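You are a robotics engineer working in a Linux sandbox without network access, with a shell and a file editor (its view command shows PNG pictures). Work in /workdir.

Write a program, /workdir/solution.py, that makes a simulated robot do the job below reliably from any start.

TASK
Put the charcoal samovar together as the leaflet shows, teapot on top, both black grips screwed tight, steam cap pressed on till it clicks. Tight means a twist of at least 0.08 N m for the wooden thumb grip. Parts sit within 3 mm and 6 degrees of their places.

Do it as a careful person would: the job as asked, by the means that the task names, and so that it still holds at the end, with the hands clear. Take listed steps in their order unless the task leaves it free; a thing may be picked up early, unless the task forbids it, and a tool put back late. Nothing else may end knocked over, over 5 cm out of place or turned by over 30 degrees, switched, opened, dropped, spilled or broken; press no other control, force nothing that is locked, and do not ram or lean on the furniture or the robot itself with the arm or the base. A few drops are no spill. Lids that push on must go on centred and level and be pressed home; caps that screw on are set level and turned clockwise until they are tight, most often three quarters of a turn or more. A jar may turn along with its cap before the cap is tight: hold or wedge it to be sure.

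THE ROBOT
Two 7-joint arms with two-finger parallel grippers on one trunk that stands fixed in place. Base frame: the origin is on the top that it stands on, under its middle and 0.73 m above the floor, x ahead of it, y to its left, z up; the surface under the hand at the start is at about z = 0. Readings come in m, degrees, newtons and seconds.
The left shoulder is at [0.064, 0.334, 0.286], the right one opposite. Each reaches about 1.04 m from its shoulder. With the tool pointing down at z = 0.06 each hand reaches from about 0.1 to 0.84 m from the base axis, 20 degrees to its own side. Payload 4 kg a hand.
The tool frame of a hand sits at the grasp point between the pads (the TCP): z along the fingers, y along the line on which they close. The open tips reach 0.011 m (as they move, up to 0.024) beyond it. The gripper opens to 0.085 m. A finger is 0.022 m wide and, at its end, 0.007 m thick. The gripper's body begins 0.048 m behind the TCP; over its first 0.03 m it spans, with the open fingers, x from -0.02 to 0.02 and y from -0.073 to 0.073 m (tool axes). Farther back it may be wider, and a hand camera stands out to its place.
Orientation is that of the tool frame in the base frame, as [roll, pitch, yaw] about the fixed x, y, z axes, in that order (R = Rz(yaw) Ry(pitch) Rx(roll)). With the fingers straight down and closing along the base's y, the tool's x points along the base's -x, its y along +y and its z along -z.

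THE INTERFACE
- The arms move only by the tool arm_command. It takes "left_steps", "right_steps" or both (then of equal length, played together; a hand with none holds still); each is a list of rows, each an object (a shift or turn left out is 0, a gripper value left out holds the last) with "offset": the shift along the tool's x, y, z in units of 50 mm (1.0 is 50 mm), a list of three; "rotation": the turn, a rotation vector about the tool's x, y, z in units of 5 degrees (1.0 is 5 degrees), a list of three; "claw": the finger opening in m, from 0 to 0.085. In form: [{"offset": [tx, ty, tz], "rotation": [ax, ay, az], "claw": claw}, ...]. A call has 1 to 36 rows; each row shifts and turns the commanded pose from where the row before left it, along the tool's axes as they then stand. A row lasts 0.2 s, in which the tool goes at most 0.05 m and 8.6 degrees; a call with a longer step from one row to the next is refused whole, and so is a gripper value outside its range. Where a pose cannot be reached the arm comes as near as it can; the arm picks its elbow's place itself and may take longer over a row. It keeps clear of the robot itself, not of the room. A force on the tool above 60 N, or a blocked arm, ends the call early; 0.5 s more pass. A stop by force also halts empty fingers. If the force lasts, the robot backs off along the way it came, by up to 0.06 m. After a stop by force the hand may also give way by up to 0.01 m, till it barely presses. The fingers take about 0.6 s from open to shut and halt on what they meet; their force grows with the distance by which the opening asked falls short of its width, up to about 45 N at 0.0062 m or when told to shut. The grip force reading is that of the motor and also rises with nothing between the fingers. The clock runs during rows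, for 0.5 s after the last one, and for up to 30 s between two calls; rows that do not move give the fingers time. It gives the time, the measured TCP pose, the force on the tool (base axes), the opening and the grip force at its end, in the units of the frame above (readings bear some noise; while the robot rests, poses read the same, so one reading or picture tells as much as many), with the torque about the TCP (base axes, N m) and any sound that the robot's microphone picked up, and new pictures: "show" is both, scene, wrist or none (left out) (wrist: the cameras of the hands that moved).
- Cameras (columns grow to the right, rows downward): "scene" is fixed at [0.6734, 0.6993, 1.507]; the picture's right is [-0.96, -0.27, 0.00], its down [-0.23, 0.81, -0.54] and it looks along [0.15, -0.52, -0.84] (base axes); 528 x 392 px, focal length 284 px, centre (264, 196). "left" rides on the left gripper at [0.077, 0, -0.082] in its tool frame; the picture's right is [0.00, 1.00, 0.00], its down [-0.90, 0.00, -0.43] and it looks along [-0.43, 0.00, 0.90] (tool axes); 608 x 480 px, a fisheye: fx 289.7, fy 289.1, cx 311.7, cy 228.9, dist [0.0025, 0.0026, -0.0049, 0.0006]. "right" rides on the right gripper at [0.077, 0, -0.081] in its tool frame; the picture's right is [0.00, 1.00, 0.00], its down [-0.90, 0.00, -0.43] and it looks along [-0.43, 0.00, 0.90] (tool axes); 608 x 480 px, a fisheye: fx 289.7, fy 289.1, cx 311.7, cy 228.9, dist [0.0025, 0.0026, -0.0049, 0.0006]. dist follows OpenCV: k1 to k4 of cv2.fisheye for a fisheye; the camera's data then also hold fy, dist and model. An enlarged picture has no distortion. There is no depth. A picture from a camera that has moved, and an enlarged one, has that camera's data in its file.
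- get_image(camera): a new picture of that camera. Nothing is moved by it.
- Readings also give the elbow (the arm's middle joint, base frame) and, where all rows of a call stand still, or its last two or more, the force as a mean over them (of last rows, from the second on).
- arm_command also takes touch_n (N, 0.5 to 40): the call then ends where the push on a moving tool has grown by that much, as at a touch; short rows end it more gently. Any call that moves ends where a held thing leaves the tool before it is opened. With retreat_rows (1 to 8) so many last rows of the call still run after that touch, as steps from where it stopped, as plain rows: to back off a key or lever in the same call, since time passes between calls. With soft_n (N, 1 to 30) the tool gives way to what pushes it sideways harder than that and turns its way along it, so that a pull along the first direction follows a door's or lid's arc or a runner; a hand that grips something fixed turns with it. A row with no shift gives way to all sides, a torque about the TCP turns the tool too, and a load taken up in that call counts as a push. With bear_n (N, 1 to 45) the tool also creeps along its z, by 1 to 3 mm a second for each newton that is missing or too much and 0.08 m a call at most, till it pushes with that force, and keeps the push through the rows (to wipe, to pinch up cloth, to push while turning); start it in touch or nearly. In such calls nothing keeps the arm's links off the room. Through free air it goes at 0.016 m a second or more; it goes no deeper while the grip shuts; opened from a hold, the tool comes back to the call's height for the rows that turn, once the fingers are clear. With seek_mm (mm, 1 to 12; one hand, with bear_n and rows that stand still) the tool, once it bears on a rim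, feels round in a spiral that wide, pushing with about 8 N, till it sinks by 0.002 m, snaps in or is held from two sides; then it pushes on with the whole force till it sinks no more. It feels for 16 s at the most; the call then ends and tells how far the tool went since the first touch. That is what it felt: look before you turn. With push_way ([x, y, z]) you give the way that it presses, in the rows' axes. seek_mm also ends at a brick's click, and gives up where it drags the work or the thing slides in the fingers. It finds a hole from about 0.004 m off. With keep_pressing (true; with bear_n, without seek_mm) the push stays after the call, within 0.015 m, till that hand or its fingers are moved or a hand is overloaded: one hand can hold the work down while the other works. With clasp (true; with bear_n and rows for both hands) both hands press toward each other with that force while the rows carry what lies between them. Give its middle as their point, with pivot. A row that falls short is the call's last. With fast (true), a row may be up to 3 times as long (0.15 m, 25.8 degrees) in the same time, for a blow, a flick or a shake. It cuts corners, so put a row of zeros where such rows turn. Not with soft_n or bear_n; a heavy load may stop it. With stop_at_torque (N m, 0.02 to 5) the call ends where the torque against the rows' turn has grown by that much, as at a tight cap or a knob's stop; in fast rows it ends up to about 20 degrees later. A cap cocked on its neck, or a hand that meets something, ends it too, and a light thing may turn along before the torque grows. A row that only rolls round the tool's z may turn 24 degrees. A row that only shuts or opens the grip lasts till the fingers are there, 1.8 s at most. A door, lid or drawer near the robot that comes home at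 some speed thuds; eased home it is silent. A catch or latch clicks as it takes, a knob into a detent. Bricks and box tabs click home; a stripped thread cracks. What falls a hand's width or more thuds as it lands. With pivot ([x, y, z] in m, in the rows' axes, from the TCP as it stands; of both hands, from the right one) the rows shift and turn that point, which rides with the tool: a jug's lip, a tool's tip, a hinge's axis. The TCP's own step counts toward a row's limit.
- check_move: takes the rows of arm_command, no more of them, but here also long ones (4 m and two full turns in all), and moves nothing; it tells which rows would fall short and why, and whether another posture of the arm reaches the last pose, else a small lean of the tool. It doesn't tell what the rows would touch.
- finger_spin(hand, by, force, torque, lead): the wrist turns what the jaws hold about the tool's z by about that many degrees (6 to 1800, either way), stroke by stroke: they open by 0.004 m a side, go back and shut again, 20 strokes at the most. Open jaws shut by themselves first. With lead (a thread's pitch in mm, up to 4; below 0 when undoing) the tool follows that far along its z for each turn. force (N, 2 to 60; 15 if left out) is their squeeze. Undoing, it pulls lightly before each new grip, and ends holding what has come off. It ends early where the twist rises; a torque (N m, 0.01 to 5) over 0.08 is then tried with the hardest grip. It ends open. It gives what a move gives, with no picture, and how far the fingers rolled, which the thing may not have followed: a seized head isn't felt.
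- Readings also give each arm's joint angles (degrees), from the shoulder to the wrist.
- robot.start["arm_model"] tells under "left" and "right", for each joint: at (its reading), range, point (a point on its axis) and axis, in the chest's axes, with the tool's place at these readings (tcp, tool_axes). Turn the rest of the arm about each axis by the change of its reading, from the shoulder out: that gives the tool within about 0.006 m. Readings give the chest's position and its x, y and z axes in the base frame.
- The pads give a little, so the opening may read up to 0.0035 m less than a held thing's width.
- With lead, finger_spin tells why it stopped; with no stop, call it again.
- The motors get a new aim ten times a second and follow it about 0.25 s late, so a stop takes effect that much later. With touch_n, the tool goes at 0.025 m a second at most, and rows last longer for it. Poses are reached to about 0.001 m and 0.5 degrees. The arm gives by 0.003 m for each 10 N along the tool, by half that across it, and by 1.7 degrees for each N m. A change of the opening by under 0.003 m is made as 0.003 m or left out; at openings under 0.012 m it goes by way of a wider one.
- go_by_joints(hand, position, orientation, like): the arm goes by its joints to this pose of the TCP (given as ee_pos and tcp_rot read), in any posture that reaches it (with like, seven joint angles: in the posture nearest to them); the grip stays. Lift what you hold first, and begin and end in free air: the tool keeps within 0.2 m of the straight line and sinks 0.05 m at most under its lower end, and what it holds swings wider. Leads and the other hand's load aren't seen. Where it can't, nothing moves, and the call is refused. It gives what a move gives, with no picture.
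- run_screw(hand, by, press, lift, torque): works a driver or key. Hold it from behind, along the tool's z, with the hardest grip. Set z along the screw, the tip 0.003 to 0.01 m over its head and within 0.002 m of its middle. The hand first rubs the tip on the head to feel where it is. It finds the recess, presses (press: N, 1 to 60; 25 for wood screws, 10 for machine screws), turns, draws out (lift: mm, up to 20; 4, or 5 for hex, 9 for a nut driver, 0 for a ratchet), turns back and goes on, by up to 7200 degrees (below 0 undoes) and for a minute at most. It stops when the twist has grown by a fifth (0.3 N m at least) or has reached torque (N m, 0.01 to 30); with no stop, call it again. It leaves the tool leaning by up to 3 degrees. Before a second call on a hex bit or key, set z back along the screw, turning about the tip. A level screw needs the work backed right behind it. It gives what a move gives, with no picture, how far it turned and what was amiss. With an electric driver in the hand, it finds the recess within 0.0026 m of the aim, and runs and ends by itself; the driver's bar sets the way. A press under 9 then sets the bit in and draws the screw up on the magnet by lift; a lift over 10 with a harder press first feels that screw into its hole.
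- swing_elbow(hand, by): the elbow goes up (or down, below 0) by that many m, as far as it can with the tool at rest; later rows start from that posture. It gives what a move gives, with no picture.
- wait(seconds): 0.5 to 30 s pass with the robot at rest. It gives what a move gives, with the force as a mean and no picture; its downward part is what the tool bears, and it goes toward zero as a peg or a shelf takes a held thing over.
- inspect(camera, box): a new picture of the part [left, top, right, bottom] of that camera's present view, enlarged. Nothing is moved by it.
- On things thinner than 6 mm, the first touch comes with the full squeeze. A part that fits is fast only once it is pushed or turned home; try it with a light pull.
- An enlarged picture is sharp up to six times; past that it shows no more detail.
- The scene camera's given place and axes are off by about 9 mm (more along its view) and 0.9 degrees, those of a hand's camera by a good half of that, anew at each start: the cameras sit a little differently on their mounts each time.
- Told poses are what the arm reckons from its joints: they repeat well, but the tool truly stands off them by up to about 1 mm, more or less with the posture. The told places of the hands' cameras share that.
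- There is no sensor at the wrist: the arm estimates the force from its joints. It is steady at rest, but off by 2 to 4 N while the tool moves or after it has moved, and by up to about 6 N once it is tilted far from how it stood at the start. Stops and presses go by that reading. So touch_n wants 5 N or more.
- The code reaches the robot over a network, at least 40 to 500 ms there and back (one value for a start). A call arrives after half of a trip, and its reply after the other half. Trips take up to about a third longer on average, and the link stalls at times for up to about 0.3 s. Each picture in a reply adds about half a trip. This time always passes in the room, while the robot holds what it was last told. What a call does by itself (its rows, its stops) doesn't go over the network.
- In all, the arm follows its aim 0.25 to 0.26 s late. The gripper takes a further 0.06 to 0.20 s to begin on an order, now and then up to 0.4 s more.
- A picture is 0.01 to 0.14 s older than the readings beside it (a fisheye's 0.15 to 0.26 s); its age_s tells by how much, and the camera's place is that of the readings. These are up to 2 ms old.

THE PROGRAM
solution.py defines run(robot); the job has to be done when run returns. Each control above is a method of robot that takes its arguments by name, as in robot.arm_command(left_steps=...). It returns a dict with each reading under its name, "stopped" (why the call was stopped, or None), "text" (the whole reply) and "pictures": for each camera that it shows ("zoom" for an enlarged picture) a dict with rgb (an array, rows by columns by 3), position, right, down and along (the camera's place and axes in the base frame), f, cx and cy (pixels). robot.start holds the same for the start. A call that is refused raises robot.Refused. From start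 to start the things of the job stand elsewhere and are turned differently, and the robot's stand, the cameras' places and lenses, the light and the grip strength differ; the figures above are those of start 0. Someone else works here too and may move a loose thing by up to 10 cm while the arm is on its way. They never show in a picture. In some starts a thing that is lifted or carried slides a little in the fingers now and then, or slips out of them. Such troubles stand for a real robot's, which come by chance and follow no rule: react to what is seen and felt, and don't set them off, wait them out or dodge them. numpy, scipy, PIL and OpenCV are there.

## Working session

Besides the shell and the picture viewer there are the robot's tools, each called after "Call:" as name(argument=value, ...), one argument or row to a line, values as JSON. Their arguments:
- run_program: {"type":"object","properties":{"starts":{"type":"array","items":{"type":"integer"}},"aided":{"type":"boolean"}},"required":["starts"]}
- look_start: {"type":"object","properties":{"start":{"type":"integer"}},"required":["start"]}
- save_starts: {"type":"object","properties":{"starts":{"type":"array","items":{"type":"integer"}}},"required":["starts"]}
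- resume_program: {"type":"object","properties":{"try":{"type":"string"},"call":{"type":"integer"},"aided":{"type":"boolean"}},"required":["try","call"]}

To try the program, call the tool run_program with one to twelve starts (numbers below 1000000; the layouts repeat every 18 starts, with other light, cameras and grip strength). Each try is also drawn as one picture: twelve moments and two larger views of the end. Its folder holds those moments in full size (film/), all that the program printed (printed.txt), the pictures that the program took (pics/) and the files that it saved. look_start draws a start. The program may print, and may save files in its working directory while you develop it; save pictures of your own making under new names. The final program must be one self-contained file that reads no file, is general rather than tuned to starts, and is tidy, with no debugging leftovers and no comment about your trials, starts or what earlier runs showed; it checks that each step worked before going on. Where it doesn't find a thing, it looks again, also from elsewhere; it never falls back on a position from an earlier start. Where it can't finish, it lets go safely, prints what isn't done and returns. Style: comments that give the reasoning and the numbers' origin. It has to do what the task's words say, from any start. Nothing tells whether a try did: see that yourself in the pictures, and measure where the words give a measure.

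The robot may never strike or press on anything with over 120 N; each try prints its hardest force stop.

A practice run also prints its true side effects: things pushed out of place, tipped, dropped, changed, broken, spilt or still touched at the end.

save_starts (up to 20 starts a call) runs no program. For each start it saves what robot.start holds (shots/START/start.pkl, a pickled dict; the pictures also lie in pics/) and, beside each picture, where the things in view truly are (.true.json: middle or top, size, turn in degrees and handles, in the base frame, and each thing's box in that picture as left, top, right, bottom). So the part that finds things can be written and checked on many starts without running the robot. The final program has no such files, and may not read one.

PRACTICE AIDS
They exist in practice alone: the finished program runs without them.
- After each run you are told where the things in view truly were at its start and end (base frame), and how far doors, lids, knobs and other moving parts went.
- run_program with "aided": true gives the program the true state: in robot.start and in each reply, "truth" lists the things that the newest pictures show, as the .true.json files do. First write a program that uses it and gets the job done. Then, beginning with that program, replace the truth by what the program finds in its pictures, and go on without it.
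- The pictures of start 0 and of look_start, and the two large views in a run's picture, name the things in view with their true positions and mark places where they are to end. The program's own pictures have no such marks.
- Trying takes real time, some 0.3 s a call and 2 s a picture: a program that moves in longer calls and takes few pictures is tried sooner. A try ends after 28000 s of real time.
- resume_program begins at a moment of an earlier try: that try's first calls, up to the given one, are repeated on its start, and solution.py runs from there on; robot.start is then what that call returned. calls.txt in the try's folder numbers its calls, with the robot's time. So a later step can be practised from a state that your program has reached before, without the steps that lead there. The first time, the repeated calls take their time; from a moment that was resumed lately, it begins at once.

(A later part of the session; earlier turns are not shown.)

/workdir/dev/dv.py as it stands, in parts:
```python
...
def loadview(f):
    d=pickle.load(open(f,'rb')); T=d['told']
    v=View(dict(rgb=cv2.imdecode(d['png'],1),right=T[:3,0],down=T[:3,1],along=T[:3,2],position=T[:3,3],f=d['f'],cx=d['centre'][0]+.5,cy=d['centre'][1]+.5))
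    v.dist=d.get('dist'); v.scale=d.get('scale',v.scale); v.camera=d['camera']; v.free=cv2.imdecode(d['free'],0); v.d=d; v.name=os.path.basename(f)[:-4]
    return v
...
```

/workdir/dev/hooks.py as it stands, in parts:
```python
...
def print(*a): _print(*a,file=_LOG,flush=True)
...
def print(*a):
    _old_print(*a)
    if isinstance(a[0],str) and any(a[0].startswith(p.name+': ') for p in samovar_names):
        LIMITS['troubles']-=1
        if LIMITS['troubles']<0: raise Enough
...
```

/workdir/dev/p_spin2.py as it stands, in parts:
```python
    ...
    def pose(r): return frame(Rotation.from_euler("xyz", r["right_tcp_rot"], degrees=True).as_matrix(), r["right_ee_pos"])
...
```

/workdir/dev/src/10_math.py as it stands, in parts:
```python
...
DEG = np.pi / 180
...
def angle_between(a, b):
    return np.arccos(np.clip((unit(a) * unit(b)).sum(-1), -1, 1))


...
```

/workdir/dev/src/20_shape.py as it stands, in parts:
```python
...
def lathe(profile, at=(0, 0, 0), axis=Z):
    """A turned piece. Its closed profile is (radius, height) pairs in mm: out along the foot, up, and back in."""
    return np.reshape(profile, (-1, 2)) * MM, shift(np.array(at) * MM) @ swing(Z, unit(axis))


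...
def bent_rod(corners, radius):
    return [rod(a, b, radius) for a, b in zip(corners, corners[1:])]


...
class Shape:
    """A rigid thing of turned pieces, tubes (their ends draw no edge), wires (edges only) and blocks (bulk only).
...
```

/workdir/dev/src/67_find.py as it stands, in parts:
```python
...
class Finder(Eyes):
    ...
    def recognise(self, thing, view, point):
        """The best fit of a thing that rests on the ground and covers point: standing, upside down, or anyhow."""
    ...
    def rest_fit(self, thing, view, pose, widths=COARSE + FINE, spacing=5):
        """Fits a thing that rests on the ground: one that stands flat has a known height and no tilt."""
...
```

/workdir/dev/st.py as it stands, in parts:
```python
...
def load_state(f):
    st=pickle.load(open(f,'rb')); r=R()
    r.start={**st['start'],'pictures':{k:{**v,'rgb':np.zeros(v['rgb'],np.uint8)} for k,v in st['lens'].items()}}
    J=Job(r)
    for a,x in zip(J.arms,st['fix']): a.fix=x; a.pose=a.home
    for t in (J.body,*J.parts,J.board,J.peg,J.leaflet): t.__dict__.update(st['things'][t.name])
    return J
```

```bash
cd /workdir && cat dev/src/65_eyes.py dev/src/67_find.py
```

```text
# ---------------------------------------------------------------- keeping track of things by sight

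THERE = 0.35  # a thing meets 0.5 to 0.9 of its edges where it is expected, and under 0.15 when it is gone


def spread(across, up, tilt, spin):
    """How far a thing may be off: in mm across and along its axis, in degrees of tilt and about its axis."""
    return np.array([across * MM, across * MM, up * MM, tilt * DEG, tilt * DEG, spin * DEG])


class Eyes(Scene):
    def aim(self, views, thing, pose):
        """Tells the views which things stand in the way of one that is looked for at pose."""
        middle = carry(pose, thing.shape.middle)
        placed = [(other, other.pose) for other in self.things(*thing.members)]
        placed += [(arm.load, arm.pose @ arm.held) for arm in self.arms if arm.load not in (None, thing)]
        for view in views:
            eye, view.blockers = view.camera[:3, 3], []
            for other, at in placed:
                ray, toward = middle - eye, carry(at, other.shape.middle) - eye
                beside = np.linalg.norm(toward - np.clip(toward @ ray / (ray @ ray), 0, 1) * ray)
                if len(other.shape.bands) and beside < other.shape.radius + thing.shape.radius:
                    view.blockers.append((other.shape, inverse(view.camera) @ at))

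    def refit(self, thing, views, pose, allowed, reach=0.0, pivot=None):
        """Fits a thing near pose. With reach, its place in the last view is first searched for that far around."""
        self.aim(views, thing, pose)
        pivot = pose @ shift(thing.shape.middle[2] * Z) if pivot is None else pivot
        # Coarse rounds draw a fit in from farther, but may also draw a good one off to a neighbouring edge.
        starts = [(FINE, np.zeros(6)), (COARSE + FINE, np.zeros(6))]
        for guess in search(thing.shape, views[-1], [pose], reach, 0.6 * MM, 1) if reach else ():
            found = carry(guess, thing.shape.middle)
            moved, ray = (found - np.array([carry(pose, thing.shape.middle), views[-1].camera[:3, 3]])) @ pivot[:3, :3]
            # The search cannot tell depth, so the likeliest place on the line of sight is taken.
            weighted = ray / (allowed[:3] + 1e-6) ** 2
            starts.append((COARSE + FINE, np.r_[moved - ray * (moved @ weighted) / (ray @ weighted), 0, 0, 0]))
        return max((fit(thing.shape, views, pose, allowed, widths, pivot, x) for widths, x in starts),
                   key=lambda match: match.share)

    def spun(self, thing, views, pose, most=180):
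        """The pose turned about its axis, by up to most degrees, to where the thing's details fit best."""
        core, details = thing.shape.split()
        self.aim(views, thing, pose)
        for view in views:
            view.blockers.append((core, inverse(view.camera) @ pose))
        # Steps of 2 degrees bring a detail 55 mm off the axis to within 1 mm of its place.
        guesses = pose @ standing((0, 0, 0), np.arange(-most, most, 2) * DEG)
        turns = {round(heading((inverse(pose) @ guess)[:3, 0]) / DEG) for view in views
                 for guess in search(details, view, guesses, 1.2 * MM, 1.2 * MM, 8)}
        # The first round reaches 1.5 mm to each side in the closest view.
        scale = max(view.f / np.linalg.norm(view.camera[:3, 3] - pose[:3, 3]) for view in views)
        widths = np.geomspace(max(1.2 * MM * scale, 4), 1, 7)
        matches = [fit(details, views, pose @ turn(Z * angle * DEG), spread(0.5, 0.5, 0, 3), widths)
                   for angle in sorted(turns | {0})]
        self.aim(views, thing, pose)
        best = max(matches, key=lambda match: match.merit, default=Match(pose, 0, 0))
        return pose @ turn(Z * heading((inverse(pose) @ best.pose)[:3, 0]))

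    def calibrate(self, arm):
        """Measures how the arm's camera sits on its mount, from four views of the open body. Returns these."""
        body, views, seen = self.body, [], []
        top = carry(body.pose, 0.18 * Z)
        outward = heading(top - arm.shoulder)
        # Rolling the hand shows the mount's sideways error and tilt; shifting it shows the error in its roll.
        for roll, beside in ((-100, 0.04), (-10, -0.05), (10, 0.05), (100, -0.04)):
            yaw = outward + roll * DEG
            position = top + 0.12 * Z + beside * level(yaw + np.pi / 2)
            position -= max(0, apart(position, arm.shoulder) - 0.6) * level(outward)
            if self.reach(arm, tool_pose(position, yaw)):
                view = arm.look(top - 0.02 * Z, 0.125)
                match = self.refit(body, [view], body.pose, spread(15, 15, 1.5, 3), 30 * MM)
                if match.share > 0.5:
                    views.append(view)
                    seen.append(inverse(view.camera) @ match.pose)
        if len(views) < 3:
            raise Trouble(f"the {arm.side} camera does not make out the body")

        # Twelve numbers are sought: six that move the body, and six that move the camera on its mount.
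        allowed = np.r_[spread(20, 0, 0, 5), spread(8, 12, 1, 1)]
        marks = np.array([(0, 0, 200), (0, 70, 165), (70, -40, 165), (-70, -40, 165)]) * MM

        def place(x, view):
            return inverse(view.told @ nudge(x[6:])) @ body.pose @ nudge(x[:6])

        def misses(u):
            gaps = [carry(place(allowed * u, view), marks) - carry(pose, marks) for view, pose in zip(views, seen)]
            return np.r_[u, np.ravel(gaps) / (0.3 * MM)]

        x = allowed * least_squares(misses, np.zeros(12)).x
        x, share, _ = solve(body.shape, views, place, allowed, FINE, x)
        if share < 0.5:
            raise Trouble(f"the {arm.side} camera's views of the body do not agree")
        arm.fix, body.pose = nudge(x[6:]), body.pose @ nudge(x[:6])
        return views

    def check_standing(self, thing, views, reach, turning, alone=False):
        """Looks for a thing that stands flat at a known height and may have turned by about turning degrees.

        If it is still there, its pose is brought up to date.
        """
        whole, pose = thing if alone else self.with_fittings(thing), thing.pose
        if turning > 5 and not thing.round:
            pose = self.spun(whole, views, pose, turning)
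        match = self.refit(whole, views, pose, spread(2, 0, 0, 0 if thing.round else min(turning, 2)), reach)
        if match.share > THERE:
            self.move(thing, match.pose)
        return match.share > THERE

    def check_body(self, arm, turning):
        """Measures the body from where the hand is, which cancels the error of the arm's reckoning around there."""
        view = arm.look(carry(self.body.pose, 0.16 * Z), 0.135)
        return self.check_standing(self.body, [view], 15 * MM, turning), view

    def check_load(self, arm):
        """Measures how the part lies in the fingers: the pads fix it along y, but it may slide and tip between them."""
        part = arm.load
        view = arm.look(carry(arm.pose @ arm.held, part.shape.middle), part.shape.radius + 12 * MM)
        pose, pivot = arm.pose @ arm.held, arm.pose @ shift((tip_reach(arm.opening) - 5 * MM) * Z)
        allowed = np.r_[np.array([2, 0.5, 1]) * MM, np.array([0.3, 3, 0.5]) * DEG]
        match = self.refit(part, [view], pose, allowed, 5 * MM, pivot)
        if match.share < 0.6:  # it may have slid or tipped by more than a fit can follow
            tipped = pivot @ turn(np.outer(np.arange(-90, 91, 6) * DEG, Y)) @ inverse(pivot) @ pose
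            for guess in search(part.shape, view, tipped, 12 * MM, 1 * MM, 5):
                # The search cannot tell depth, so the part is put back between the pads before it is fitted.
                guess = shift(pivot[:3, 1] * (pivot[:3, 1] @ (pose - guess)[:3, 3])) @ guess
                other = fit(part.shape, [view], guess, allowed * (2, 1, 4, 1, 2, 1), COARSE + FINE, pivot)
                if other.share > match.share + 0.05:
                    match = other
        if match.share < THERE:
            raise Trouble("it is not seen in the fingers")
        arm.held = inverse(arm.pose) @ match.pose


# ---------------------------------------------------------------- finding things

# The ground on which parts are looked for, in the board's axes, at about the height of a part's middle.
FIELD = np.stack(np.meshgrid(np.arange(-0.56, 0.56, CELL), np.arange(-0.27, 0.27, CELL), [0.022]), -1)[:, :, 0]


class Finder(Eyes):
    def __init__(self, robot):
        super().__init__(robot)
        self.glances = [(arm, arm.view(arm.lens)) for arm in self.arms]

    def get_bearings(self):
        """Finds the body, measures both cameras' mounts on it, then finds the board and the leaflet."""
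        self.glances += [(arm, arm.glance()) for arm in self.arms]
        self.find_body([view for _, view in self.glances])
        close = []
        for arm in self.arms:
            close += [(arm, view) for view in self.calibrate(arm)]
            self.glances.append((arm, arm.glance()))
        for arm, view in self.glances + close:
            view.camera = view.told @ arm.fix
        # Only the tap tells the body's front from its back, and any one view may hide it.
        body, views = self.body, [view for _, view in close]
        body.pose = max(body.pose @ spins(2),
                        key=lambda pose: fit(body.shape, views, pose, spread(1, 1, 0, 1), FINE).merit)
        views = [view for _, view in self.glances]
        poses = table_poses(range(0, 180, 5))
        bears_body = (np.abs(carry(inverse(poses), [self.body.pose[:3, 3]])[:, 0, :2]) < BOARD_HALF).all(1)
        self.find_flat(self.board, BOARD_CORNERS, poses[bears_body], views)
        # The leaflet stands to be read: behind one of the board's edges, and facing the board.
        poses = table_poses(range(0, 360, 6))
        ahead, foot = (np.abs(carry(inverse(self.board.pose) @ poses, [(0, -d, 0)])[:, 0, :2]) for d in (0.25, 0))
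        faces_board = (ahead < BOARD_HALF).all(1) & (foot > BOARD_HALF).any(1)
        self.find_flat(self.leaflet, LEAFLET_CORNERS, poses[faces_board], views)

    def find_body(self, views):
        """The body is the one tall brass thing: all pictures are less pale just inside its wall than just outside."""
        shape, poses, ring = self.body.shape, table_poses([0], BOARD_TOP), level(np.arange(12) * 30 * DEG)

        def wall(width):
            return [np.concatenate([r * ring + h * Z for h in (0.09, 0.15)]) for r in (0.08 + width, 0.071 - width)]

        for attempt in range(6):
            pose = roughly(views, wall, poses)
            arm = self.vantage(carry(pose, 0.15 * Z), 0.26, 0.12)
            view = arm.look(carry(pose, 0.15 * Z), 0.16)
            match = max((fit(shape, [view], guess, spread(15, 10, 1, 5))
                         for guess in search(shape, view, pose @ spins(36), 0.06, 2.5 * MM, 8)),
                        key=lambda match: match.merit)
            if match.share > 0.5:
                self.body.pose = upright(match.pose, BOARD_TOP)
                return
            views = [*views, arm.glance()]
            if attempt % 2:  # each place gets two looks
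                poses = poses[apart(poses[:, :3, 3], pose[:3, 3]) > 0.06]
        raise Trouble("the body is not found")

    def follow_body(self, views):
        """Finds the body where it has been moved to, which is 10 cm off at most: first its place, then its heading."""
        shape, steps = self.with_fittings(self.body).shape, np.arange(-0.1, 0.11, 0.025)
        places = shift(np.stack(np.meshgrid(steps, steps, [0]), -1).reshape(-1, 3))
        match = Match(self.body.pose, 0, 0)
        for moves, reach in ((places, 15 * MM), (spins(72), 3 * MM)):
            match = max((fit(shape, views, upright(guess, BOARD_TOP), spread(10, 0, 0, 5)) for view in views
                         for guess in search(shape, view, match.pose @ moves, reach, 2.5 * MM, 5)),
                        key=lambda match: match.merit, default=match)
        if match.share > THERE:
            self.move(self.body, match.pose)

    def keep_track_of_body(self):
        """Looks at the body from above, or else from farther off and from other sides. Returns the view."""
        glances = []
        for _ in range(6):
            arm = self.vantage(carry(self.body.pose, 0.16 * Z), 0.34 if glances else 0.28, 0.12, unlike=glances[-1:])
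            seen, view = self.check_body(arm, 2)
            if seen:
                return view
            glances.append(arm.glance())
            if len(glances) > 1:  # in any one view, the teapot may hide all that tells the body's heading
                self.follow_body(glances[-2:])
        raise Trouble("the body is not found")

    def find_flat(self, thing, corners, poses, views):
        """Finds the board or the leaflet, and looks at it from elsewhere until another look changes nothing."""
        last, near = np.full(3, np.inf), []
        for _ in range(8):
            pose = roughly(views, lambda width: border(corners * MM, width), poses)
            match = fit(thing.shape, views, pose, spread(10, 0, 0, 2), COARSE + FINE, pose)
            middle = carry(match.pose, thing.shape.middle)
            if apart(middle, last) < 0.03:
                # Whole pictures meet 0.3 to 0.7 of the outline at the right place, and about 0.1 at a wrong one.
                if match.share > 0.2:
                    thing.pose = match.pose
                    return
                poses = poses[apart(carry(poses, [thing.shape.middle])[:, 0], middle) > 0.05]
            last, near = middle, [self.vantage(middle, 0.42, 0.15, unlike=near).glance()]
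            views += near
        raise Trouble(f"the {thing.name} is not found")

    def proposals(self, view):
        """Which cells of the field a whole picture shows well, and the spots there that nothing known explains."""
        to_camera, ground = inverse(view.camera), carry(self.board.pose, FIELD)
        known = covered(view, [carry(to_camera @ thing.pose, cloud) for thing in self.things()
                               for cloud in thing.shape.clouds], 2)
        pixels = view.project(ground)
        shown = sample(view.free * ~known, pixels, cv2.INTER_NEAREST) > 0
        # A spot near the picture's border or the fingers is left for a view that shows the whole of it.
        whole = sample(cv2.erode(view.free, np.ones((51, 51), np.uint8)), pixels, cv2.INTER_NEAREST) > 0
        near = shown & whole & (angle_between(view.camera[:3, 3] - ground, Z) < 40 * DEG)
        spots = blobs(sample(log_colours(view.rgb, 0.7), pixels), shown)
        return near, [(contrast, ground[tuple(cell)]) for contrast, cell in spots if near[tuple(cell)]]

    def find(self, wanted, around=None):
        """Looks over the table, from around outward, until the wanted things have been found."""
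        ground = carry(self.board.pose, FIELD)
        beyond = np.linalg.norm(np.maximum(np.abs(FIELD[..., :2]) - BOARD_HALF, 0), axis=2)
        # Parts lie on the board or just off it. One that was moved or dropped lies about 10 cm from where it was.
        likely = np.exp(-beyond / 0.04) * (1 if around is None else np.exp(-apart(ground, around) / 0.1))
        # Each of three sweeps looks from other places, and at fainter spots, than the one before.
        for faintest, distance in ((0.2, 0.33), (0.12, 0.27), (0.07, 0.3)):
            unseen = likely.copy()
            for _ in range(10):
                if all(thing.pose is not None for thing in wanted):
                    return
                taken = self.gap(ground[::4, ::4, None] + np.outer([0, 0.06, 0.12], Z), self.things()) < 0.02
                unseen *= ~np.kron(taken, np.ones((4, 4), bool))[:len(unseen)]
                worth = cv2.GaussianBlur(unseen, (0, 0), 0.07 / CELL) * (unseen > 0)
                worth = worth * self.random.uniform(0.9, 1, unseen.shape)
                point = ground[np.unravel_index(worth.argmax(), worth.shape)]
                unseen[apart(ground, point) < 0.04] = 0
                arm = self.vantage(point, distance, 0.1)
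                view, tried = arm.glance(), []
                near, spots = self.proposals(view)
                unseen[near] = 0
                while any(thing.pose is None for thing in wanted):
                    spots = [(contrast, place) for contrast, place in spots
                             if contrast > faintest and all(apart(place, other) > 0.02 for other in tried)]
                    if not spots or len(tried) > 11:
                        break
                    tried.append(spots[0][1])
                    if self.identify(arm, tried[-1]):
                        spots = self.proposals(view)[1]

    def identify(self, arm, point):
        """Looks closely at a spot, for the two large parts first. Returns whether a missing thing was found there."""
        for large, radius in ((True, 0.13), (False, 0.07)):
            missing = [thing for thing in (*self.parts, self.peg) if thing.pose is None and thing.large == large]
            if missing:
                view = arm.look(point, radius)
                match, thing = max(((self.recognise(thing, view, point), thing) for thing in missing),
                                   key=lambda pair: pair[0].merit * pair[0].sure)
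                if match.sure:
                    thing.pose = match.pose
                    return True
        return False

    def recognise(self, thing, view, point):
        """The best fit of a thing that rests on the ground and covers point: standing, upside down, or anyhow."""
        shape, eye = thing.shape, view.camera[:3, 3]
        scale = view.f / np.linalg.norm(point - eye)
        blur = np.clip(shape.radius / 18, 1 * MM, 3 * MM)
        widths = np.geomspace(max(0.1 * shape.radius * scale, 4), 1.5, 7)
        # A group of guesses is: where the axis may point, how many turns about it are tried, how many are kept.
        if thing is self.cover:
            groups = [([Z], 36, 3), (directions(80)[1:6], 12, 3)]  # it can only be picked up when nearly upright
        elif thing is self.pot:
            groups = [([Z], 36, 3), (directions(80)[1:6], 12, 3), (directions(80)[6:], 15, 10)]
        else:
            groups = [([Z], 36, 3), ([-Z], 12, 1), (directions(200 if thing.round else 110)[1:-1], 10, 14)]
        self.aim([view], thing, shift(point - shape.middle))
        finalists = [Match(shift(point), 0, 0)]
        for axes, count, keep in groups:
            turns = spins(1) if thing.round else spins(count)[:count // len(thing.turns)]
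            ways = (np.array([swing(Z, axis) for axis in axes])[:, None] @ turns).reshape(-1, 4, 4)
            if thing is self.pot:  # its handle and spout keep the line between them within 40 degrees of level
                ways = ways[np.abs(ways[:, 2, 0]) < np.sin(40 * DEG)]
            guesses = shift(point) @ ways @ shift(-shape.middle)
            found = search(shape, view, guesses, 0.8 * shape.radius + 6 * MM, blur, keep)
            if len(axes) == 1:
                found = [frame((swing(pose[:3, 2], axes[0]) @ pose)[:3, :3], pose[:3, 3]) for pose in found]
            rough = [self.rest_fit(thing, view, there, widths, 9)
                     for pose in found for there in self.settled(thing, pose, eye)]
            rough = [match for match in rough if self.covers(thing, view, match.pose, point)]
            if rough:
                pose = max(rough, key=lambda match: match.merit).pose
                match = self.rest_fit(thing, view, pose, FINE)
                if thing.large and match.share > 0.4:
                    match = self.rest_fit(thing, view, self.spun(thing, [view], match.pose), FINE)
                finalists.append(match)
        return max(finalists, key=lambda match: match.worth)

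    def examine(self, arm, part):
        """Looks at a loose part from where the hand is, and brings its pose up to date or forgets it."""
        view = arm.look(part.middle, part.shape.radius + 20 * MM)
        anew = self.recognise(part, view, part.middle)
        same = self.rest_fit(part, view, part.pose)
        # Two fits to the same pose differ by a few percent, so a new pose has to do better than that.
        match = anew if anew.sure and anew.worth > 1.03 * same.worth else same
        if match.share < 0.45:
            part.forget()
            raise Trouble("it is no longer where it was")
        part.pose = nearest(match.pose @ (spins(360) if part.round else part.turns), part.pose)

    def settled(self, thing, pose, eye):
        """The pose slid along the line of sight until the thing rests on the board, or on the table beside it."""
        ray = carry(pose, thing.shape.middle) - eye
        for height in (BOARD_TOP, 0):
            there = shift(ray * (height - carry(pose, thing.shape.cloud)[:, 2].min()) / ray[2]) @ pose
            borne = self.ground(carry(there, thing.shape.middle), 4 * MM) > 0
            points = carry(there, thing.shape.cloud)
            if borne if height else (points[:, 2] - self.ground(points, -4 * MM)).min() > -4 * MM:
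                yield there

    def rest_fit(self, thing, view, pose, widths=COARSE + FINE, spacing=5):
        """Fits a thing that rests on the ground: one that stands flat has a known height and no tilt."""
        allowed = spread(4, 0.3, 0, 0 if thing.round else 8) if is_flat(pose) else spread(4, 2, 8, 8)
        pivot = shift(carry(pose, thing.shape.middle[2] * Z))
        match = fit(thing.shape, [view], pose, allowed, widths, pivot, spacing=spacing)
        # Resting on the ground tells its distance better than its size in the picture does.
        for there in self.settled(thing, match.pose, view.camera[:3, 3]):
            if alike(there, match.pose, 5 * MM, 1 * DEG):
                return match._replace(pose=there)
        return match

    def covers(self, thing, view, pose, point):
        """Whether the thing has room at pose, most of it would be in the picture, and in front of point or near it."""
        if self.gap(carry(pose, thing.shape.cloud), self.things(thing)) < -6 * MM:
            return False
        pixels = view.project(carry(pose, thing.shape.cloud))
        beside = -cv2.pointPolygonTest(cv2.convexHull(pixels.astype(np.float32)), view.project(point), True)
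        return view.sees(pixels).mean() > 0.6 and beside < 8 * MM * view.f / np.linalg.norm(point - view.camera[:3, 3])
```

```bash
cd /workdir && cat dev/dv.py && cat dev/st.py && cat dev/hooks.py && ls runs/060_start115 | head -80 && cat dev/t38.py dev/t37.py | head -80
```

```text
import pickle,sys,glob,json,time,os
sys.path.insert(0,'/workdir/dev')
from sheet import sheet
for _f in sorted(glob.glob('/workdir/dev/src/*.py')): exec(compile(open(_f).read(),_f,'exec'))
np.set_printoptions(precision=4, suppress=True, linewidth=200)
def loadpic(f): return pickle.load(open(f,'rb'))['pictures']['zoom']
def draw(view,shape,pose,im=None,sp=5,col=None):
    im=view.rgb.copy() if im is None else im
    p,px,ac,l,o=view.outline(shape,inverse(view.camera)@pose,sp)
    if len(p):
        s,off=view.crossings(px,ac,3); g=(s*np.exp(-.5*off**2)).max(1)
        for q,k in zip(px,g): cv2.circle(im,(int(q[0]*8),int(q[1]*8)),8,col or ((0,255,0) if k>.4 else (255,0,255)),-1,cv2.LINE_AA,3)
    return im
def pp(T): return '%s ax %s yaw %.1f'%(np.round(T[:3,3]*1e3,2),np.round(T[:3,2],3),heading(T[:3,0])/DEG)
def tri(obs):
    A=np.zeros((3,3));b=np.zeros(3)
    for v,u in obs:
        d=unit(v.camera[:3,:3]@np.r_[(np.array(u)-v.centre)/v.f,1]); M=np.eye(3)-np.outer(d,d); A+=M; b+=M@v.camera[:3,3]
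    return np.linalg.solve(A,b)
def loadview(f):
    d=pickle.load(open(f,'rb')); T=d['told']
    v=View(dict(rgb=cv2.imdecode(d['png'],1),right=T[:3,0],down=T[:3,1],along=T[:3,2],position=T[:3,3],f=d['f'],cx=d['centre'][0]+.5,cy=d['centre'][1]+.5))
    v.dist=d.get('dist'); v.scale=d.get('scale',v.scale); v.camera=d['camera']; v.free=cv2.imdecode(d['free'],0); v.d=d; v.name=os.path.basename(f)[:-4]
    return v
def LV(run,n): return loadview(glob.glob('/workdir/runs/%03d_*/%03d_*.pkl'%(run,n))[0])
def fishview(pic,fix=np.eye(4)):
    v=View(pic,fix); hide_hand(v,OPEN); return v
def truth(n): return json.load(open('/workdir/shots/%d/pics/000_scene.true.json'%(n%18)))['things']
exec(open('/workdir/dev/truthscene.py').read())
exec(open('/workdir/dev/dv.py').read())
class R: pass
def load_state(f):
    st=pickle.load(open(f,'rb')); r=R()
    r.start={**st['start'],'pictures':{k:{**v,'rgb':np.zeros(v['rgb'],np.uint8)} for k,v in st['lens'].items()}}
    J=Job(r)
    for a,x in zip(J.arms,st['fix']): a.fix=x; a.pose=a.home
    for t in (J.body,*J.parts,J.board,J.peg,J.leaflet): t.__dict__.update(st['things'][t.name])
    return J


# ======== development hooks
import pickle, time, traceback
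np.set_printoptions(precision=2, suppress=True, linewidth=200)
_LOG=open('log.txt','w'); _print=print
def print(*a): _print(*a,file=_LOG,flush=True)
_N=[0]; _T0=time.process_time()
def draw(view,shape,pose,im=None,sp=6):
    im=view.rgb.copy() if im is None else im
    p,px,ac,l,o=view.outline(shape,inverse(view.camera)@pose,sp)
    if len(p):
        s,off=view.crossings(px,ac,3); g=(s*np.exp(-.5*off**2)).max(1)
        for q,k in zip(px,g): cv2.circle(im,(int(q[0]*8),int(q[1]*8)),8,(0,255,0) if k>.4 else (255,0,255),-1,cv2.LINE_AA,3)
    return im
def keep(name,view,shape=None,pose=None,**extra):
    _N[0]+=1; n='%03d_%s'%(_N[0],name.replace(' ','_'))
    im=view.rgb if shape is None else draw(view,shape,pose)
    cv2.imwrite(n+'.jpg',im[...,::-1],[cv2.IMWRITE_JPEG_QUALITY,88])
    pickle.dump(dict(png=cv2.imencode('.png',view.rgb)[1],free=cv2.imencode('.png',view.free)[1],told=view.told,camera=view.camera,f=view.f,centre=view.centre,pose=pose,dist=view.dist,scale=view.scale,**extra),open(n+'.pkl','wb'))
    return n
def delta(a,b,shape=None):
    d=inverse(a)@b
    if shape is not None: m=shift(shape.middle[2]*Z); d=inverse(m)@d@m
    return '%s %s'%(np.round(d[:3,3]*1e3,1),np.round(rotation_vector(d)/DEG,1))
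def T_(J): return 't%.0f'%_START[1].last['time']
def tr(J,thing,pose):
    T=_START[1].last.get('truth')
    c=[t for t in T or () if t['name']==thing.name or 'grip' in t['name'] and 'grip' in thing.name or t['name']=='charcoal samovar' and thing.name=='samovar body']
    if not c: return ''
    m=carry(pose,min(thing.members,key=lambda t:t.name!=thing.name).shape.middle); t=min(c,key=lambda t:np.linalg.norm(m-t['centre']))
    if thing.name=='samovar body': return ' TRUE %s %.0f'%(np.round((pose-truth_pose(t,thing))[:2,3]*1e3,1),wrap(heading(pose[:3,0])-t['yaw']*DEG)/DEG)
    return ' TRUE %s tilt %.0f/%d'%(np.round((m-t['centre'])*1e3),angle_between(pose[:3,2],Z)/DEG,t['tilt'])+('' if thing.round else ' dyaw %.0f'%(wrap(heading(pose[:3,0])-t['yaw']*DEG)/DEG))
def ctx(J): return dict(things=[(t.name,t.pose) for t in (*J.things(),J.board) if t.pose is not None],held=[(a.load.name,a.pose@a.held) for a in J.arms if a.load],truth=_START[1].last.get('truth'))
def wrapm(cls,name):
    old=getattr(cls,name)
    def deco(f):
        setattr(cls,name,lambda *a,**k:f(old,*a,**k))
    return deco
@wrapm(Eyes,'refit')
def _(old,self,thing,views,pose,allowed,reach=0.0,pivot=None):
    m=old(self,thing,views,pose,allowed,reach,pivot)
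    ns=[keep(('held_' if pivot is not None else '')+thing.name,v,thing.shape,m.pose,prior=pose,pivot=pivot,allowed=allowed,share=m.share,**ctx(self)) for v in views]
    d=delta(pose,m.pose,thing.shape) if pivot is None else delta(pivot,m.pose@inverse(pose)@pivot)
    print('  %s sh %.2f len %.0f d %s%s'%(ns[0],m.share,m.length,d,tr(self,thing,m.pose)))
    return m
@wrapm(Eyes,'check_load')
def _(old,self,arm):
    h=arm.held; old(self,arm)
    if not alike(h,arm.held,2*MM,3*DEG): print('  LOAD MOVED',delta(h,arm.held),tr(self,arm.load,arm.pose@arm.held))
@wrapm(Arm,'look')
def _(old,self,point,radius):
    v=old(self,point,radius); _START[2]=v; return v
@wrapm(Arm,'glance')
def _(old,self):
    v=old(self); keep('glance_'+self.side,v); return v
@wrapm(Finder,'recognise')
def _(old,self,thing,view,point):
    m=old(self,thing,view,point); view.__dict__.setdefault('rec',[]).append((m.merit,thing,m)); return m
@wrapm(Finder,'identify')
def _(old,self,arm,point):
    c=ctx(self); r=old(self,arm,point); v=_START[2]; rec=sorted(v.rec,key=lambda r:-r[0]); _,th,m=rec[0]
    n=keep('spot',v,th.shape,m.pose,point=point,**c)
    print('  %s %s %s %s%s'%(T_(self),n,'FOUND' if r else 'none %s'%point,' | '.join('%s %.2f %.0f'%(t.name[-10:],m.share,k) for k,t,m in rec[:2] if k>0),tr(self,th,m.pose) if r else ''))
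    return r
@wrapm(Finder,'examine')
def _(old,self,arm,part):
    p=part.pose; c=ctx(self)
    try: old(self,arm,part)
    finally:
        v=_START[2]; m=v.rec[0][2]; n=keep('examine_'+part.name,v,part.shape,p if part.pose is None else part.pose,prior=p,**c)
        print('  %s anew %.2f %.0f'%(n,m.share,m.merit),'GONE' if part.pose is None else 'd '+delta(p,part.pose,part.shape)+tr(self,part,part.pose))
@wrapm(Arm,'note')
def _(old,self,reply):
    extra=[k+': '+str(v) for k,v in reply.items() if k in('heard','fingers rolled')]
    r=reply['stopped']
    if (r and 'changed by' not in r) or extra: print('    t',reply['time'],self.side,'STOP',(r or '')[:90],extra,'F',reply[self.side+'_ft_force'],'op',reply[self.side+'_opening'])
    return old(self,reply)
@wrapm(Arm,'sink')
def _(old,self,tool,high,low,pace,force):
    r=old(self,tool,high,low,pace,force); print('  sink',r,np.round((self.pose-tool)[:3,3]*1e3,1),'F',self.reply[self.side+'_ft_force'],'op %.1f'%(self.opening*1e3)); return r
@wrapm(Planner,'plan')
def _(old,self,part):
    p=old(self,part)
    if not p: print(T_(self),'NO PLAN',part.name); return p
    T=part.pose@p.grasp
    print('%s cpu %.0f PLAN %s %s cost %.2f w %.0f lean %.0f tip %s %s'%(T_(self),time.process_time()-_T0,part.name,p.arm.side,p.cost,p.width*1e3,lean_of(T)/DEG,np.round(carry(p.grasp,[0,0,tip_reach(p.width)])*1e3),'seat' if p.target.is_seat else 'REST'))
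    return p
@wrapm(Planner,'slanted_ways')
def _(old,self,part):
    w=old(self,part); print('  slanted',len(w),[(a.side,round(lean_of(t)/DEG),x) for a,t,x in w[:3]]); return w
@wrapm(Scene,'reach')
def _(old,self,arm,goal,onward=()):
    r=old(self,arm,goal,onward)
    if not r: print('  NO REACH',arm.side,goal[:3,3],np.round(arm.posture(goal),2))
    return r
@wrapm(Arm,'lift_elbow')
def _(old,self):
    e=np.array(self.reply[self.side+'_elbow']); t=self.reply['time']; old(self)
    if self.reply['time']>t: print('  elbow',self.side,e,'->',np.array(self.reply[self.side+'_elbow']),'lean %.0f'%(lean_of(self.pose)/DEG))
@wrapm(Arm,'unwind')
def _(old,self): print('  unwind',self.side); old(self)
@wrapm(Job,'misfit')
def _(old,self,part,pose):
    r=old(self,part,pose); print('  MISFIT %s aside %.1f up %.1f ang %.1f due %.1f'%(part.name,r[0]*1e3,r[1]*1e3,r[2]/DEG,apart(pose[:3,3],part.due()[:3,3])*1e3)); return r
@wrapm(Job,'advance')
def _(old,self,part):
    save_state(self,part.name); print(T_(self),'call',_CALLS[0],'ADVANCE',part.name); old(self,part)
@wrapm(Job,'get_bearings')
def _(old,self):
    if not restore(self): old(self); save_state(self,'bearings'); print(T_(self),'bearings, fix',[delta(np.eye(4),a.fix) for a in self.arms],[delta(truth_pose(t,None),th.pose) for th in (self.board,self.leaflet) for t in _START[0].get('truth',()) if t['name']=='samovar '+th.name])
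def save_state(J,tag):
    st=dict(fix=[a.fix for a in J.arms],things={t.name:{k:getattr(t,k,None) for k in('pose','mounted','fast','doubted','last_seen','strokes')} for t in (J.body,*J.parts,J.board,J.peg,J.leaflet)},calls=_CALLS[0],start={k:v for k,v in _START[0].items() if k!='pictures'},lens={a.side:{**a.lens,'rgb':a.lens['rgb'].shape} for a in J.arms})
    pickle.dump(st,open('state_%03d_%s.pkl'%(_CALLS[0],tag.replace(' ','_')),'wb'))
_CALLS=[0]; _START=[None]*3
class Counted:
    def __init__(s,robot):
        s.r=robot; s.start=robot.start; s.Refused=robot.Refused
        if 'STATE' in globals():
            s.start={**STATE['start'],**robot.start,'pictures':{k:{**v,'rgb':np.zeros(v['rgb'],np.uint8)} for k,v in STATE['lens'].items()}}; _CALLS[0]=STATE['calls']
        _START[0]=s.last=s.start; _START[1]=s
    def __getattr__(s,n):
        f=getattr(s.r,n)
        def g(**k):
            _CALLS[0]+=1; r=f(**k)
            if 'time' in r: s.last=r
            return r
        return g
@wrapm(Scene,'step_back')
def _(old,self):
    if 'STATE' not in globals(): old(self)
@wrapm(Job,'persist')
def _(old,self,name,step):
    names=[p.name for p in self.parts]
    if not('STATE' in globals() and name in names[:-1] and self.parts[names.index(name)+1].mounted): old(self,name,step)
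def restore(J):
    if 'STATE' not in globals(): return False
    for a,f in zip(J.arms,STATE['fix']): a.fix=f; a.note(_START[0])
    for t in (J.body,*J.parts,J.board,J.peg,J.leaflet): t.__dict__.update(STATE['things'][t.name]); t.fast=t.__dict__.pop('done',None) or getattr(t,'fast',False)
    return True
_run=run
def run(robot):
    try: _run(Counted(robot))
    except Exception: print(traceback.format_exc()[-2500:])
    finally: print('END',T_(0),'cpu %.0f'%(time.process_time()-_T0)); _print([l[:150] for l in open('log.txt').read().splitlines()[-2:]])
# ---- watchdog
class Enough(BaseException): pass
LIMITS=dict(time=1700,troubles=6,until=None,advances=99)
_old_print=print
def print(*a):
    _old_print(*a)
    if isinstance(a[0],str) and any(a[0].startswith(p.name+': ') for p in samovar_names):
        LIMITS['troubles']-=1
        if LIMITS['troubles']<0: raise Enough
samovar_names=samovar_set()[1]
@wrapm(Arm,'note')
def _(old,self,reply):
    if reply['time']>LIMITS['time']: raise Enough
    return old(self,reply)
@wrapm(Job,'advance')
def _(old,self,part):
    LIMITS['advances']-=1
    if part.name==LIMITS['until'] or LIMITS['advances']<0: save_state(self,part.name); raise Enough
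    old(self,part)
_run2=run
def run(robot):
    try: _run2(robot)
    except Enough: pass
@wrapm(Finder,'find')
def _(old,self,wanted,around=None):
    if 'STATE' not in globals() or len(wanted)==1: old(self,wanted,around)
001_examine_brewing_teapot.jpg
001_examine_brewing_teapot.pkl
002_glance_right.jpg
002_glance_right.pkl
003_held_brewing_teapot.jpg
003_held_brewing_teapot.pkl
004_glance_right.jpg
004_glance_right.pkl
005_held_brewing_teapot.jpg
005_held_brewing_teapot.pkl
006_examine_brewing_teapot.jpg
006_examine_brewing_teapot.pkl
007_examine_brewing_teapot.jpg
007_examine_brewing_teapot.pkl
008_glance_left.jpg
008_glance_left.pkl
009_held_brewing_teapot.jpg
009_held_brewing_teapot.pkl
010_glance_left.jpg
010_glance_left.pkl
011_held_brewing_teapot.jpg
011_held_brewing_teapot.pkl
012_examine_brewing_teapot.jpg
012_examine_brewing_teapot.pkl
013_glance_left.jpg
013_glance_left.pkl
014_spot.jpg
014_spot.pkl
015_examine_brewing_teapot.jpg
015_examine_brewing_teapot.pkl
016_held_brewing_teapot.jpg
016_held_brewing_teapot.pkl
017_held_brewing_teapot.jpg
017_held_brewing_teapot.pkl
018_examine_brewing_teapot.jpg
018_examine_brewing_teapot.pkl
019_samovar_body.jpg
019_samovar_body.pkl
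020_glance_left.jpg
020_glance_left.pkl
021_spot.jpg
021_spot.pkl
022_examine_brewing_teapot.jpg
022_examine_brewing_teapot.pkl
023_glance_left.jpg
023_glance_left.pkl
024_held_brewing_teapot.jpg
024_held_brewing_teapot.pkl
025_glance_left.jpg
025_glance_left.pkl
026_held_brewing_teapot.jpg
026_held_brewing_teapot.pkl
027_examine_brewing_teapot.jpg
027_examine_brewing_teapot.pkl
028_examine_brewing_teapot.jpg
028_examine_brewing_teapot.pkl
029_glance_left.jpg
029_glance_left.pkl
030_held_brewing_teapot.jpg
030_held_brewing_teapot.pkl
031_glance_left.jpg
031_glance_left.pkl
032_held_brewing_teapot.jpg
032_held_brewing_teapot.pkl
033_examine_brewing_teapot.jpg
033_examine_brewing_teapot.pkl
034_examine_brewing_teapot.jpg
034_examine_brewing_teapot.pkl
035_held_brewing_teapot.jpg
035_held_brewing_teapot.pkl
036_held_brewing_teapot.jpg
036_held_brewing_teapot.pkl
037_examine_brewing_teapot.jpg
037_examine_brewing_teapot.pkl
038_samovar_body.jpg
038_samovar_body.pkl
039_glance_right.jpg
039_glance_right.pkl
040_spot.jpg
040_spot.pkl
exec(open('/workdir/dev/dim.py').read())
def pot(fr,fz,r1,z1,r2,z2,r3,z3,r4,z4,nr,nz,top,bz,bw,hr,sr,**k):
    handle=[(-35,0,k['h0z']),(k['h1x'],0,k['h1z']),(k['h2x'],0,k['h2z']),(k['h3x'],0,k['h3z']),(k['h4x'],0,k['h4z']),(k['h5x'],0,k['h5z']),(-39,0,k['h6z'])]
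    spout=[(41,0,k['s0z']),(k['s1x'],0,k['s1z']),(k['s2x'],0,k['s2z']),(k['s3x'],0,62)]
    belly=lathe([0,0,fr,0,fr,fz,r1,z1,r2,z2,r3,z3,r4,z4,nr,nz,nr,top,21.9,top,21.9,57,34,45,38.5,33,35,21,24,12,0,5])
    band=lathe([42,bz-bw,43.6,bz-bw,43.6,bz+bw,42,bz+bw])
    return Shape([belly,band],bent_rod(handle,hr)+bent_rod(spout,sr))
d=dict(fr=24,fz=6.5,r1=35,z1=13.5,r2=42.7,z2=27,r3=42.5,z3=40.5,r4=35,z4=52,nr=26,nz=58,top=64,bz=34,bw=.7,hr=4.6,sr=5.1,
 h0z=50,h1x=-55.4,h1z=54.7,h2x=-63.5,h2z=52.5,h3x=-68.4,h3z=45.3,h4x=-68.1,h4z=33.4,h5x=-62,h5z=25.3,h6z=21.6,s0z=26.7,s1x=56,s1z=34.3,s2x=62.4,s2z=54.3,s3x=70)
V=[LV(60,n) for n in (15,41,36,12,7,34,42,35,14,40,21,47,6,1,22)]+[LV(59,n) for n in (13,16,17,12,2)]
P={v:v.d['pose'] for v in V}; idx={v:i for i,v in enumerate(V)}
sig={k:1.5 for k in d}; sig.update(top=0,nr=.1,bw=.2,hr=.2,sr=.2)
for rnd,widths in enumerate([(3,3,2,2),(2,1.5,1.2,1)]):
    sh=pot(**d)
    for v in V: P[v]=fit(sh,[v],P[v],spread(2,2,2,2),FINE).pose
    # dims with poses: small per-view normal equations through one joint solve
    pre={v:inverse(v.camera)@P[v] for v in V}
    x,d=dimfit(pot,d,sig,V,lambda x,v:pre[v]@nudge(x[6*idx[v]:6*idx[v]+6]),np.tile(spread(1,1,2,2),len(V)),widths)
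    for v in V: P[v]=P[v]@nudge(x[6*idx[v]:6*idx[v]+6])
sh=pot(**d); old=samovar_set()[1][7].shape
for v in V:
    a=fit(old,[v],P[v],spread(2,2,2,2),FINE); b=fit(sh,[v],P[v],spread(2,2,2,2),FINE); print(v.name,'%.2f %.0f -> %.2f %.0f'%(a.share,a.merit,b.share,b.merit))
pickle.dump((d,[P[v] for v in V]),open('/tmp/potdims.pkl','wb'))
ims=[]
for v in V[:4]:
    Q=P[v]; c=v.project(carry(Q,sh.middle)); r=v.f*.075/np.linalg.norm(v.camera[:3,3]-carry(Q,sh.middle))
    k=700/(2*r); M=np.array([[k,0,350-k*c[0]],[0,k,350-k*c[1]]]); im=cv2.warpAffine(v.rgb,M,(700,700),flags=cv2.INTER_CUBIC)
    p,px,ac,l,o=v.outline(sh,inverse(v.camera)@Q,4); s,off=v.crossings(px,ac,3); g=(s*np.exp(-.5*off**2)).max(1)
    for q,kk in zip(px@M[:,:2].T+M[:,2],g): cv2.circle(im,(int(q[0]*8),int(q[1]*8)),10,(0,255,0) if kk>.4 else (255,0,255),-1,cv2.LINE_AA,3)
    ims.append(im)
cv2.imwrite('/tmp/a.png',np.vstack([np.hstack(ims[:2]),np.hstack(ims[2:])])[...,::-1])
exec(open('/workdir/dev/st.py').read())
J=load_state('viz/state_760_414.pkl')
v=LV(59,6); P=dict(v.d['held'])['brewing teapot']; tool=v.told@inverse(MOUNT); pivot=tool@shift((tip_reach(.0108)-5*MM)*Z)
tipped = pivot @ turn(np.outer(np.arange(-90, 91, 6) * DEG, Y)) @ inverse(pivot) @ P
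allowed = np.r_[np.array([2, 0.5, 1]) * MM, np.array([0.3, 3, 0.5]) * DEG]
R_=[]
for g in search(J.pot.shape,v,tipped,12*MM,1*MM,5):
    g = shift(pivot[:3, 1] * (pivot[:3, 1] @ (P - g)[:3, 3])) @ g
    m=fit(J.pot.shape,[v],g,allowed*(2,1,4,1,2,1),COARSE+FINE,pivot); d=inverse(pivot)@m.pose@inverse(P)@pivot
    print('%.2f %.0f'%(m.share,m.length),d[:3,3]*1e3,rotation_vector(d)/DEG); R_.append(m)
m=max(R_,key=lambda m:m.share); cv2.imwrite('/tmp/a.png',draw(v,J.pot.shape,m.pose)[...,::-1]); print(carry(m.pose,J.pot.shape.cloud)[:,2].min(),carry(P,J.pot.shape.cloud)[:,2].min())
```

```bash
cd /workdir && export OMP_NUM_THREADS=1 && cat > dev/t40.py <<'E'
exec(open('/workdir/dev/st.py').read())
handle = [(-35, 0, 49.7), (-56, 0, 54.8), (-63.6, 0, 52.3), (-68.3, 0, 45.3), (-68, 0, 33), (-61.5, 0, 25.2),(-39, 0, 21.5)]
spout = [(41, 0, 26.9), (56.3, 0, 34.3), (62.6, 0, 54.1), (70.4, 0, 62)]
def mk(band):
    belly=lathe([0,0,23.5,0,23.5,7,35.5,13.4,42.5,27,*band,42.2,41,33.8,54,26,58.3,26,64,21.9,64,21.9,57,34,45,38.5,33,35,21,24,12,0,5])
    return Shape([belly],bent_rod(handle,4.6)+bent_rod(spout,5.1))
J=load_state('runs/044_start115/state_455_brewing_teapot.pkl')
S=[J.pot.shape,mk([]),mk([42.4,33.3,43,33.6,43,34.4,42.3,34.7])]
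F=sorted(glob.glob('runs/060_*/[0-9]*examine_brewing_teapot.pkl')+glob.glob('runs/059_*/[0-9]*examine_brewing_teapot.pkl'))
for f in F:
    v=loadview(f); P=v.d['prior']
    for t in (J.body,*J.parts,J.board,J.peg,J.leaflet):
        t.pose=dict(v.d['things']).get(t.name,None)
    J.pot.pose=P
    T=[t for t in v.d['truth'] or () if t['name']=='brewing teapot']
    out=[]
    for s in S:
        J.pot.shape=s; v.maps={}
        m=J.recognise(J.pot,v,J.pot.middle); same=J.rest_fit(J.pot,v,P)
        out.append('%.2f %4.0f t%3.0f (same %.2f)'%(m.share,m.merit,angle_between(m.pose[:3,2],Z)/DEG,same.share))
    print(f[5:25],' | '.join(out),'prior tilt %.0f'%(angle_between(P[:3,2],Z)/DEG),[(t['tilt'],np.round((np.array(t['centre'])-J.pot.middle)*1e3)) for t in T])
E
time python dev/t40.py
```

```text
059_start760/003_exa 0.79 1502 t 47 (same 0.79) | 0.76 1440 t 47 (same 0.76) | 0.75 1566 t 47 (same 0.75) prior tilt 48 [(47, array([ 1.,  0., -1.]))]
059_start760/013_exa 0.51  407 t 48 (same 0.51) | 0.56  493 t 48 (same 0.56) | 0.58  741 t 48 (same 0.58) prior tilt 47 [(47, array([-1.,  3., -2.]))]
059_start760/016_exa 0.57  475 t  0 (same 0.58) | 0.57  475 t  0 (same 0.61) | 0.61  711 t  1 (same 0.61) prior tilt 1 [(0, array([ 1.,  1., -1.]))]
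059_start760/017_exa 0.71 1066 t  0 (same 0.71) | 0.71 1069 t  0 (same 0.71) | 0.71 1069 t  0 (same 0.71) prior tilt 0 [(0, array([0., 3., 0.]))]
060_start115/001_exa 0.74 1387 t  0 (same 0.74) | 0.75 1403 t  0 (same 0.75) | 0.75 1403 t  0 (same 0.75) prior tilt 0 [(0, array([ 0., -1.,  0.]))]
060_start115/006_exa 0.73  867 t 47 (same 0.13) | 0.75  917 t 47 (same 0.13) | 0.76 1115 t 47 (same 0.12) prior tilt 47 [(47, array([ 18., -16.,  -1.]))]
060_start115/007_exa 0.52  352 t 46 (same 0.52) | 0.71  701 t 46 (same 0.71) | 0.63  737 t 48 (same 0.63) prior tilt 47 [(47, array([ 1.,  0., -1.]))]
060_start115/012_exa 0.59  481 t 95 (same 0.12) | 0.71  718 t 94 (same 0.11) | 0.63  819 t 96 (same 0.09) prior tilt 90 [(95, array([24., -9., -1.]))]
060_start115/015_exa 0.56  381 t 95 (same 0.56) | 0.69  621 t 95 (same 0.69) | 0.65  825 t 97 (same 0.65) prior tilt 95 [(95, array([ 1., -1., -1.]))]
060_start115/018_exa 0.40  128 t 41 (same 0.18) | 0.70  702 t 46 (same 0.18) | 0.62  727 t 48 (same 0.15) prior tilt 35 [(46, array([16.,  2., -1.]))]
060_start115/022_exa 0.81 1589 t 46 (same 0.81) | 0.79 1548 t 46 (same 0.76) | 0.79 1594 t 46 (same 0.78) prior tilt 46 [(46, array([ 2., -1., -1.]))]
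060_start115/027_exa 0.69  917 t  0 (same 0.66) | 0.69  923 t  0 (same 0.67) | 0.69  923 t  0 (same 0.67) prior tilt 0 [(0, array([-3., -0., -2.]))]
060_start115/028_exa 0.74 1098 t  0 (same 0.74) | 0.76 1151 t  0 (same 0.76) | 0.76 1155 t  0 (same 0.76) prior tilt 0 [(0, array([1., 0., 0.]))]
060_start115/033_exa 0.80 1298 t 47 (same 0.33) | 0.79 1294 t 47 (same 0.34) | 0.79 1294 t 47 (same 0.35) prior tilt 47 [(48, array([-2., -4., -1.]))]
060_start115/034_exa 0.62  619 t 48 (same 0.60) | 0.68  739 t 49 (same 0.68) | 0.68 1062 t 50 (same 0.68) prior tilt 47 [(48, array([-0.,  2., -1.]))]
060_start115/037_exa 0.35   44 t 56 (same 0.13) | 0.65  724 t129 (same 0.14) | 0.63  944 t130 (same 0.11) prior tilt 120 [(129, array([17.,  7., -0.]))]
060_start115/041_exa 0.59  590 t128 (same 0.58) | 0.69  815 t127 (same 0.69) | 0.64  967 t130 (same 0.64) prior tilt 130 [(129, array([ 1.,  1., -0.]))]
060_start115/044_exa 0.35   28 t 59 (same 0.09) | 0.37   75 t 58 (same 0.10) | 0.61 1058 t 48 (same 0.07) prior tilt 54 [(47, array([13., 22., -0.]))]
060_start115/048_exa 0.77 1425 t 47 (same 0.77) | 0.76 1358 t 47 (same 0.76) | 0.75 1488 t 47 (same 0.75) prior tilt 47 [(47, array([ 1.,  1., -1.]))]
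real	3m53.271s
user	3m48.129s
sys	0m0.451s
```

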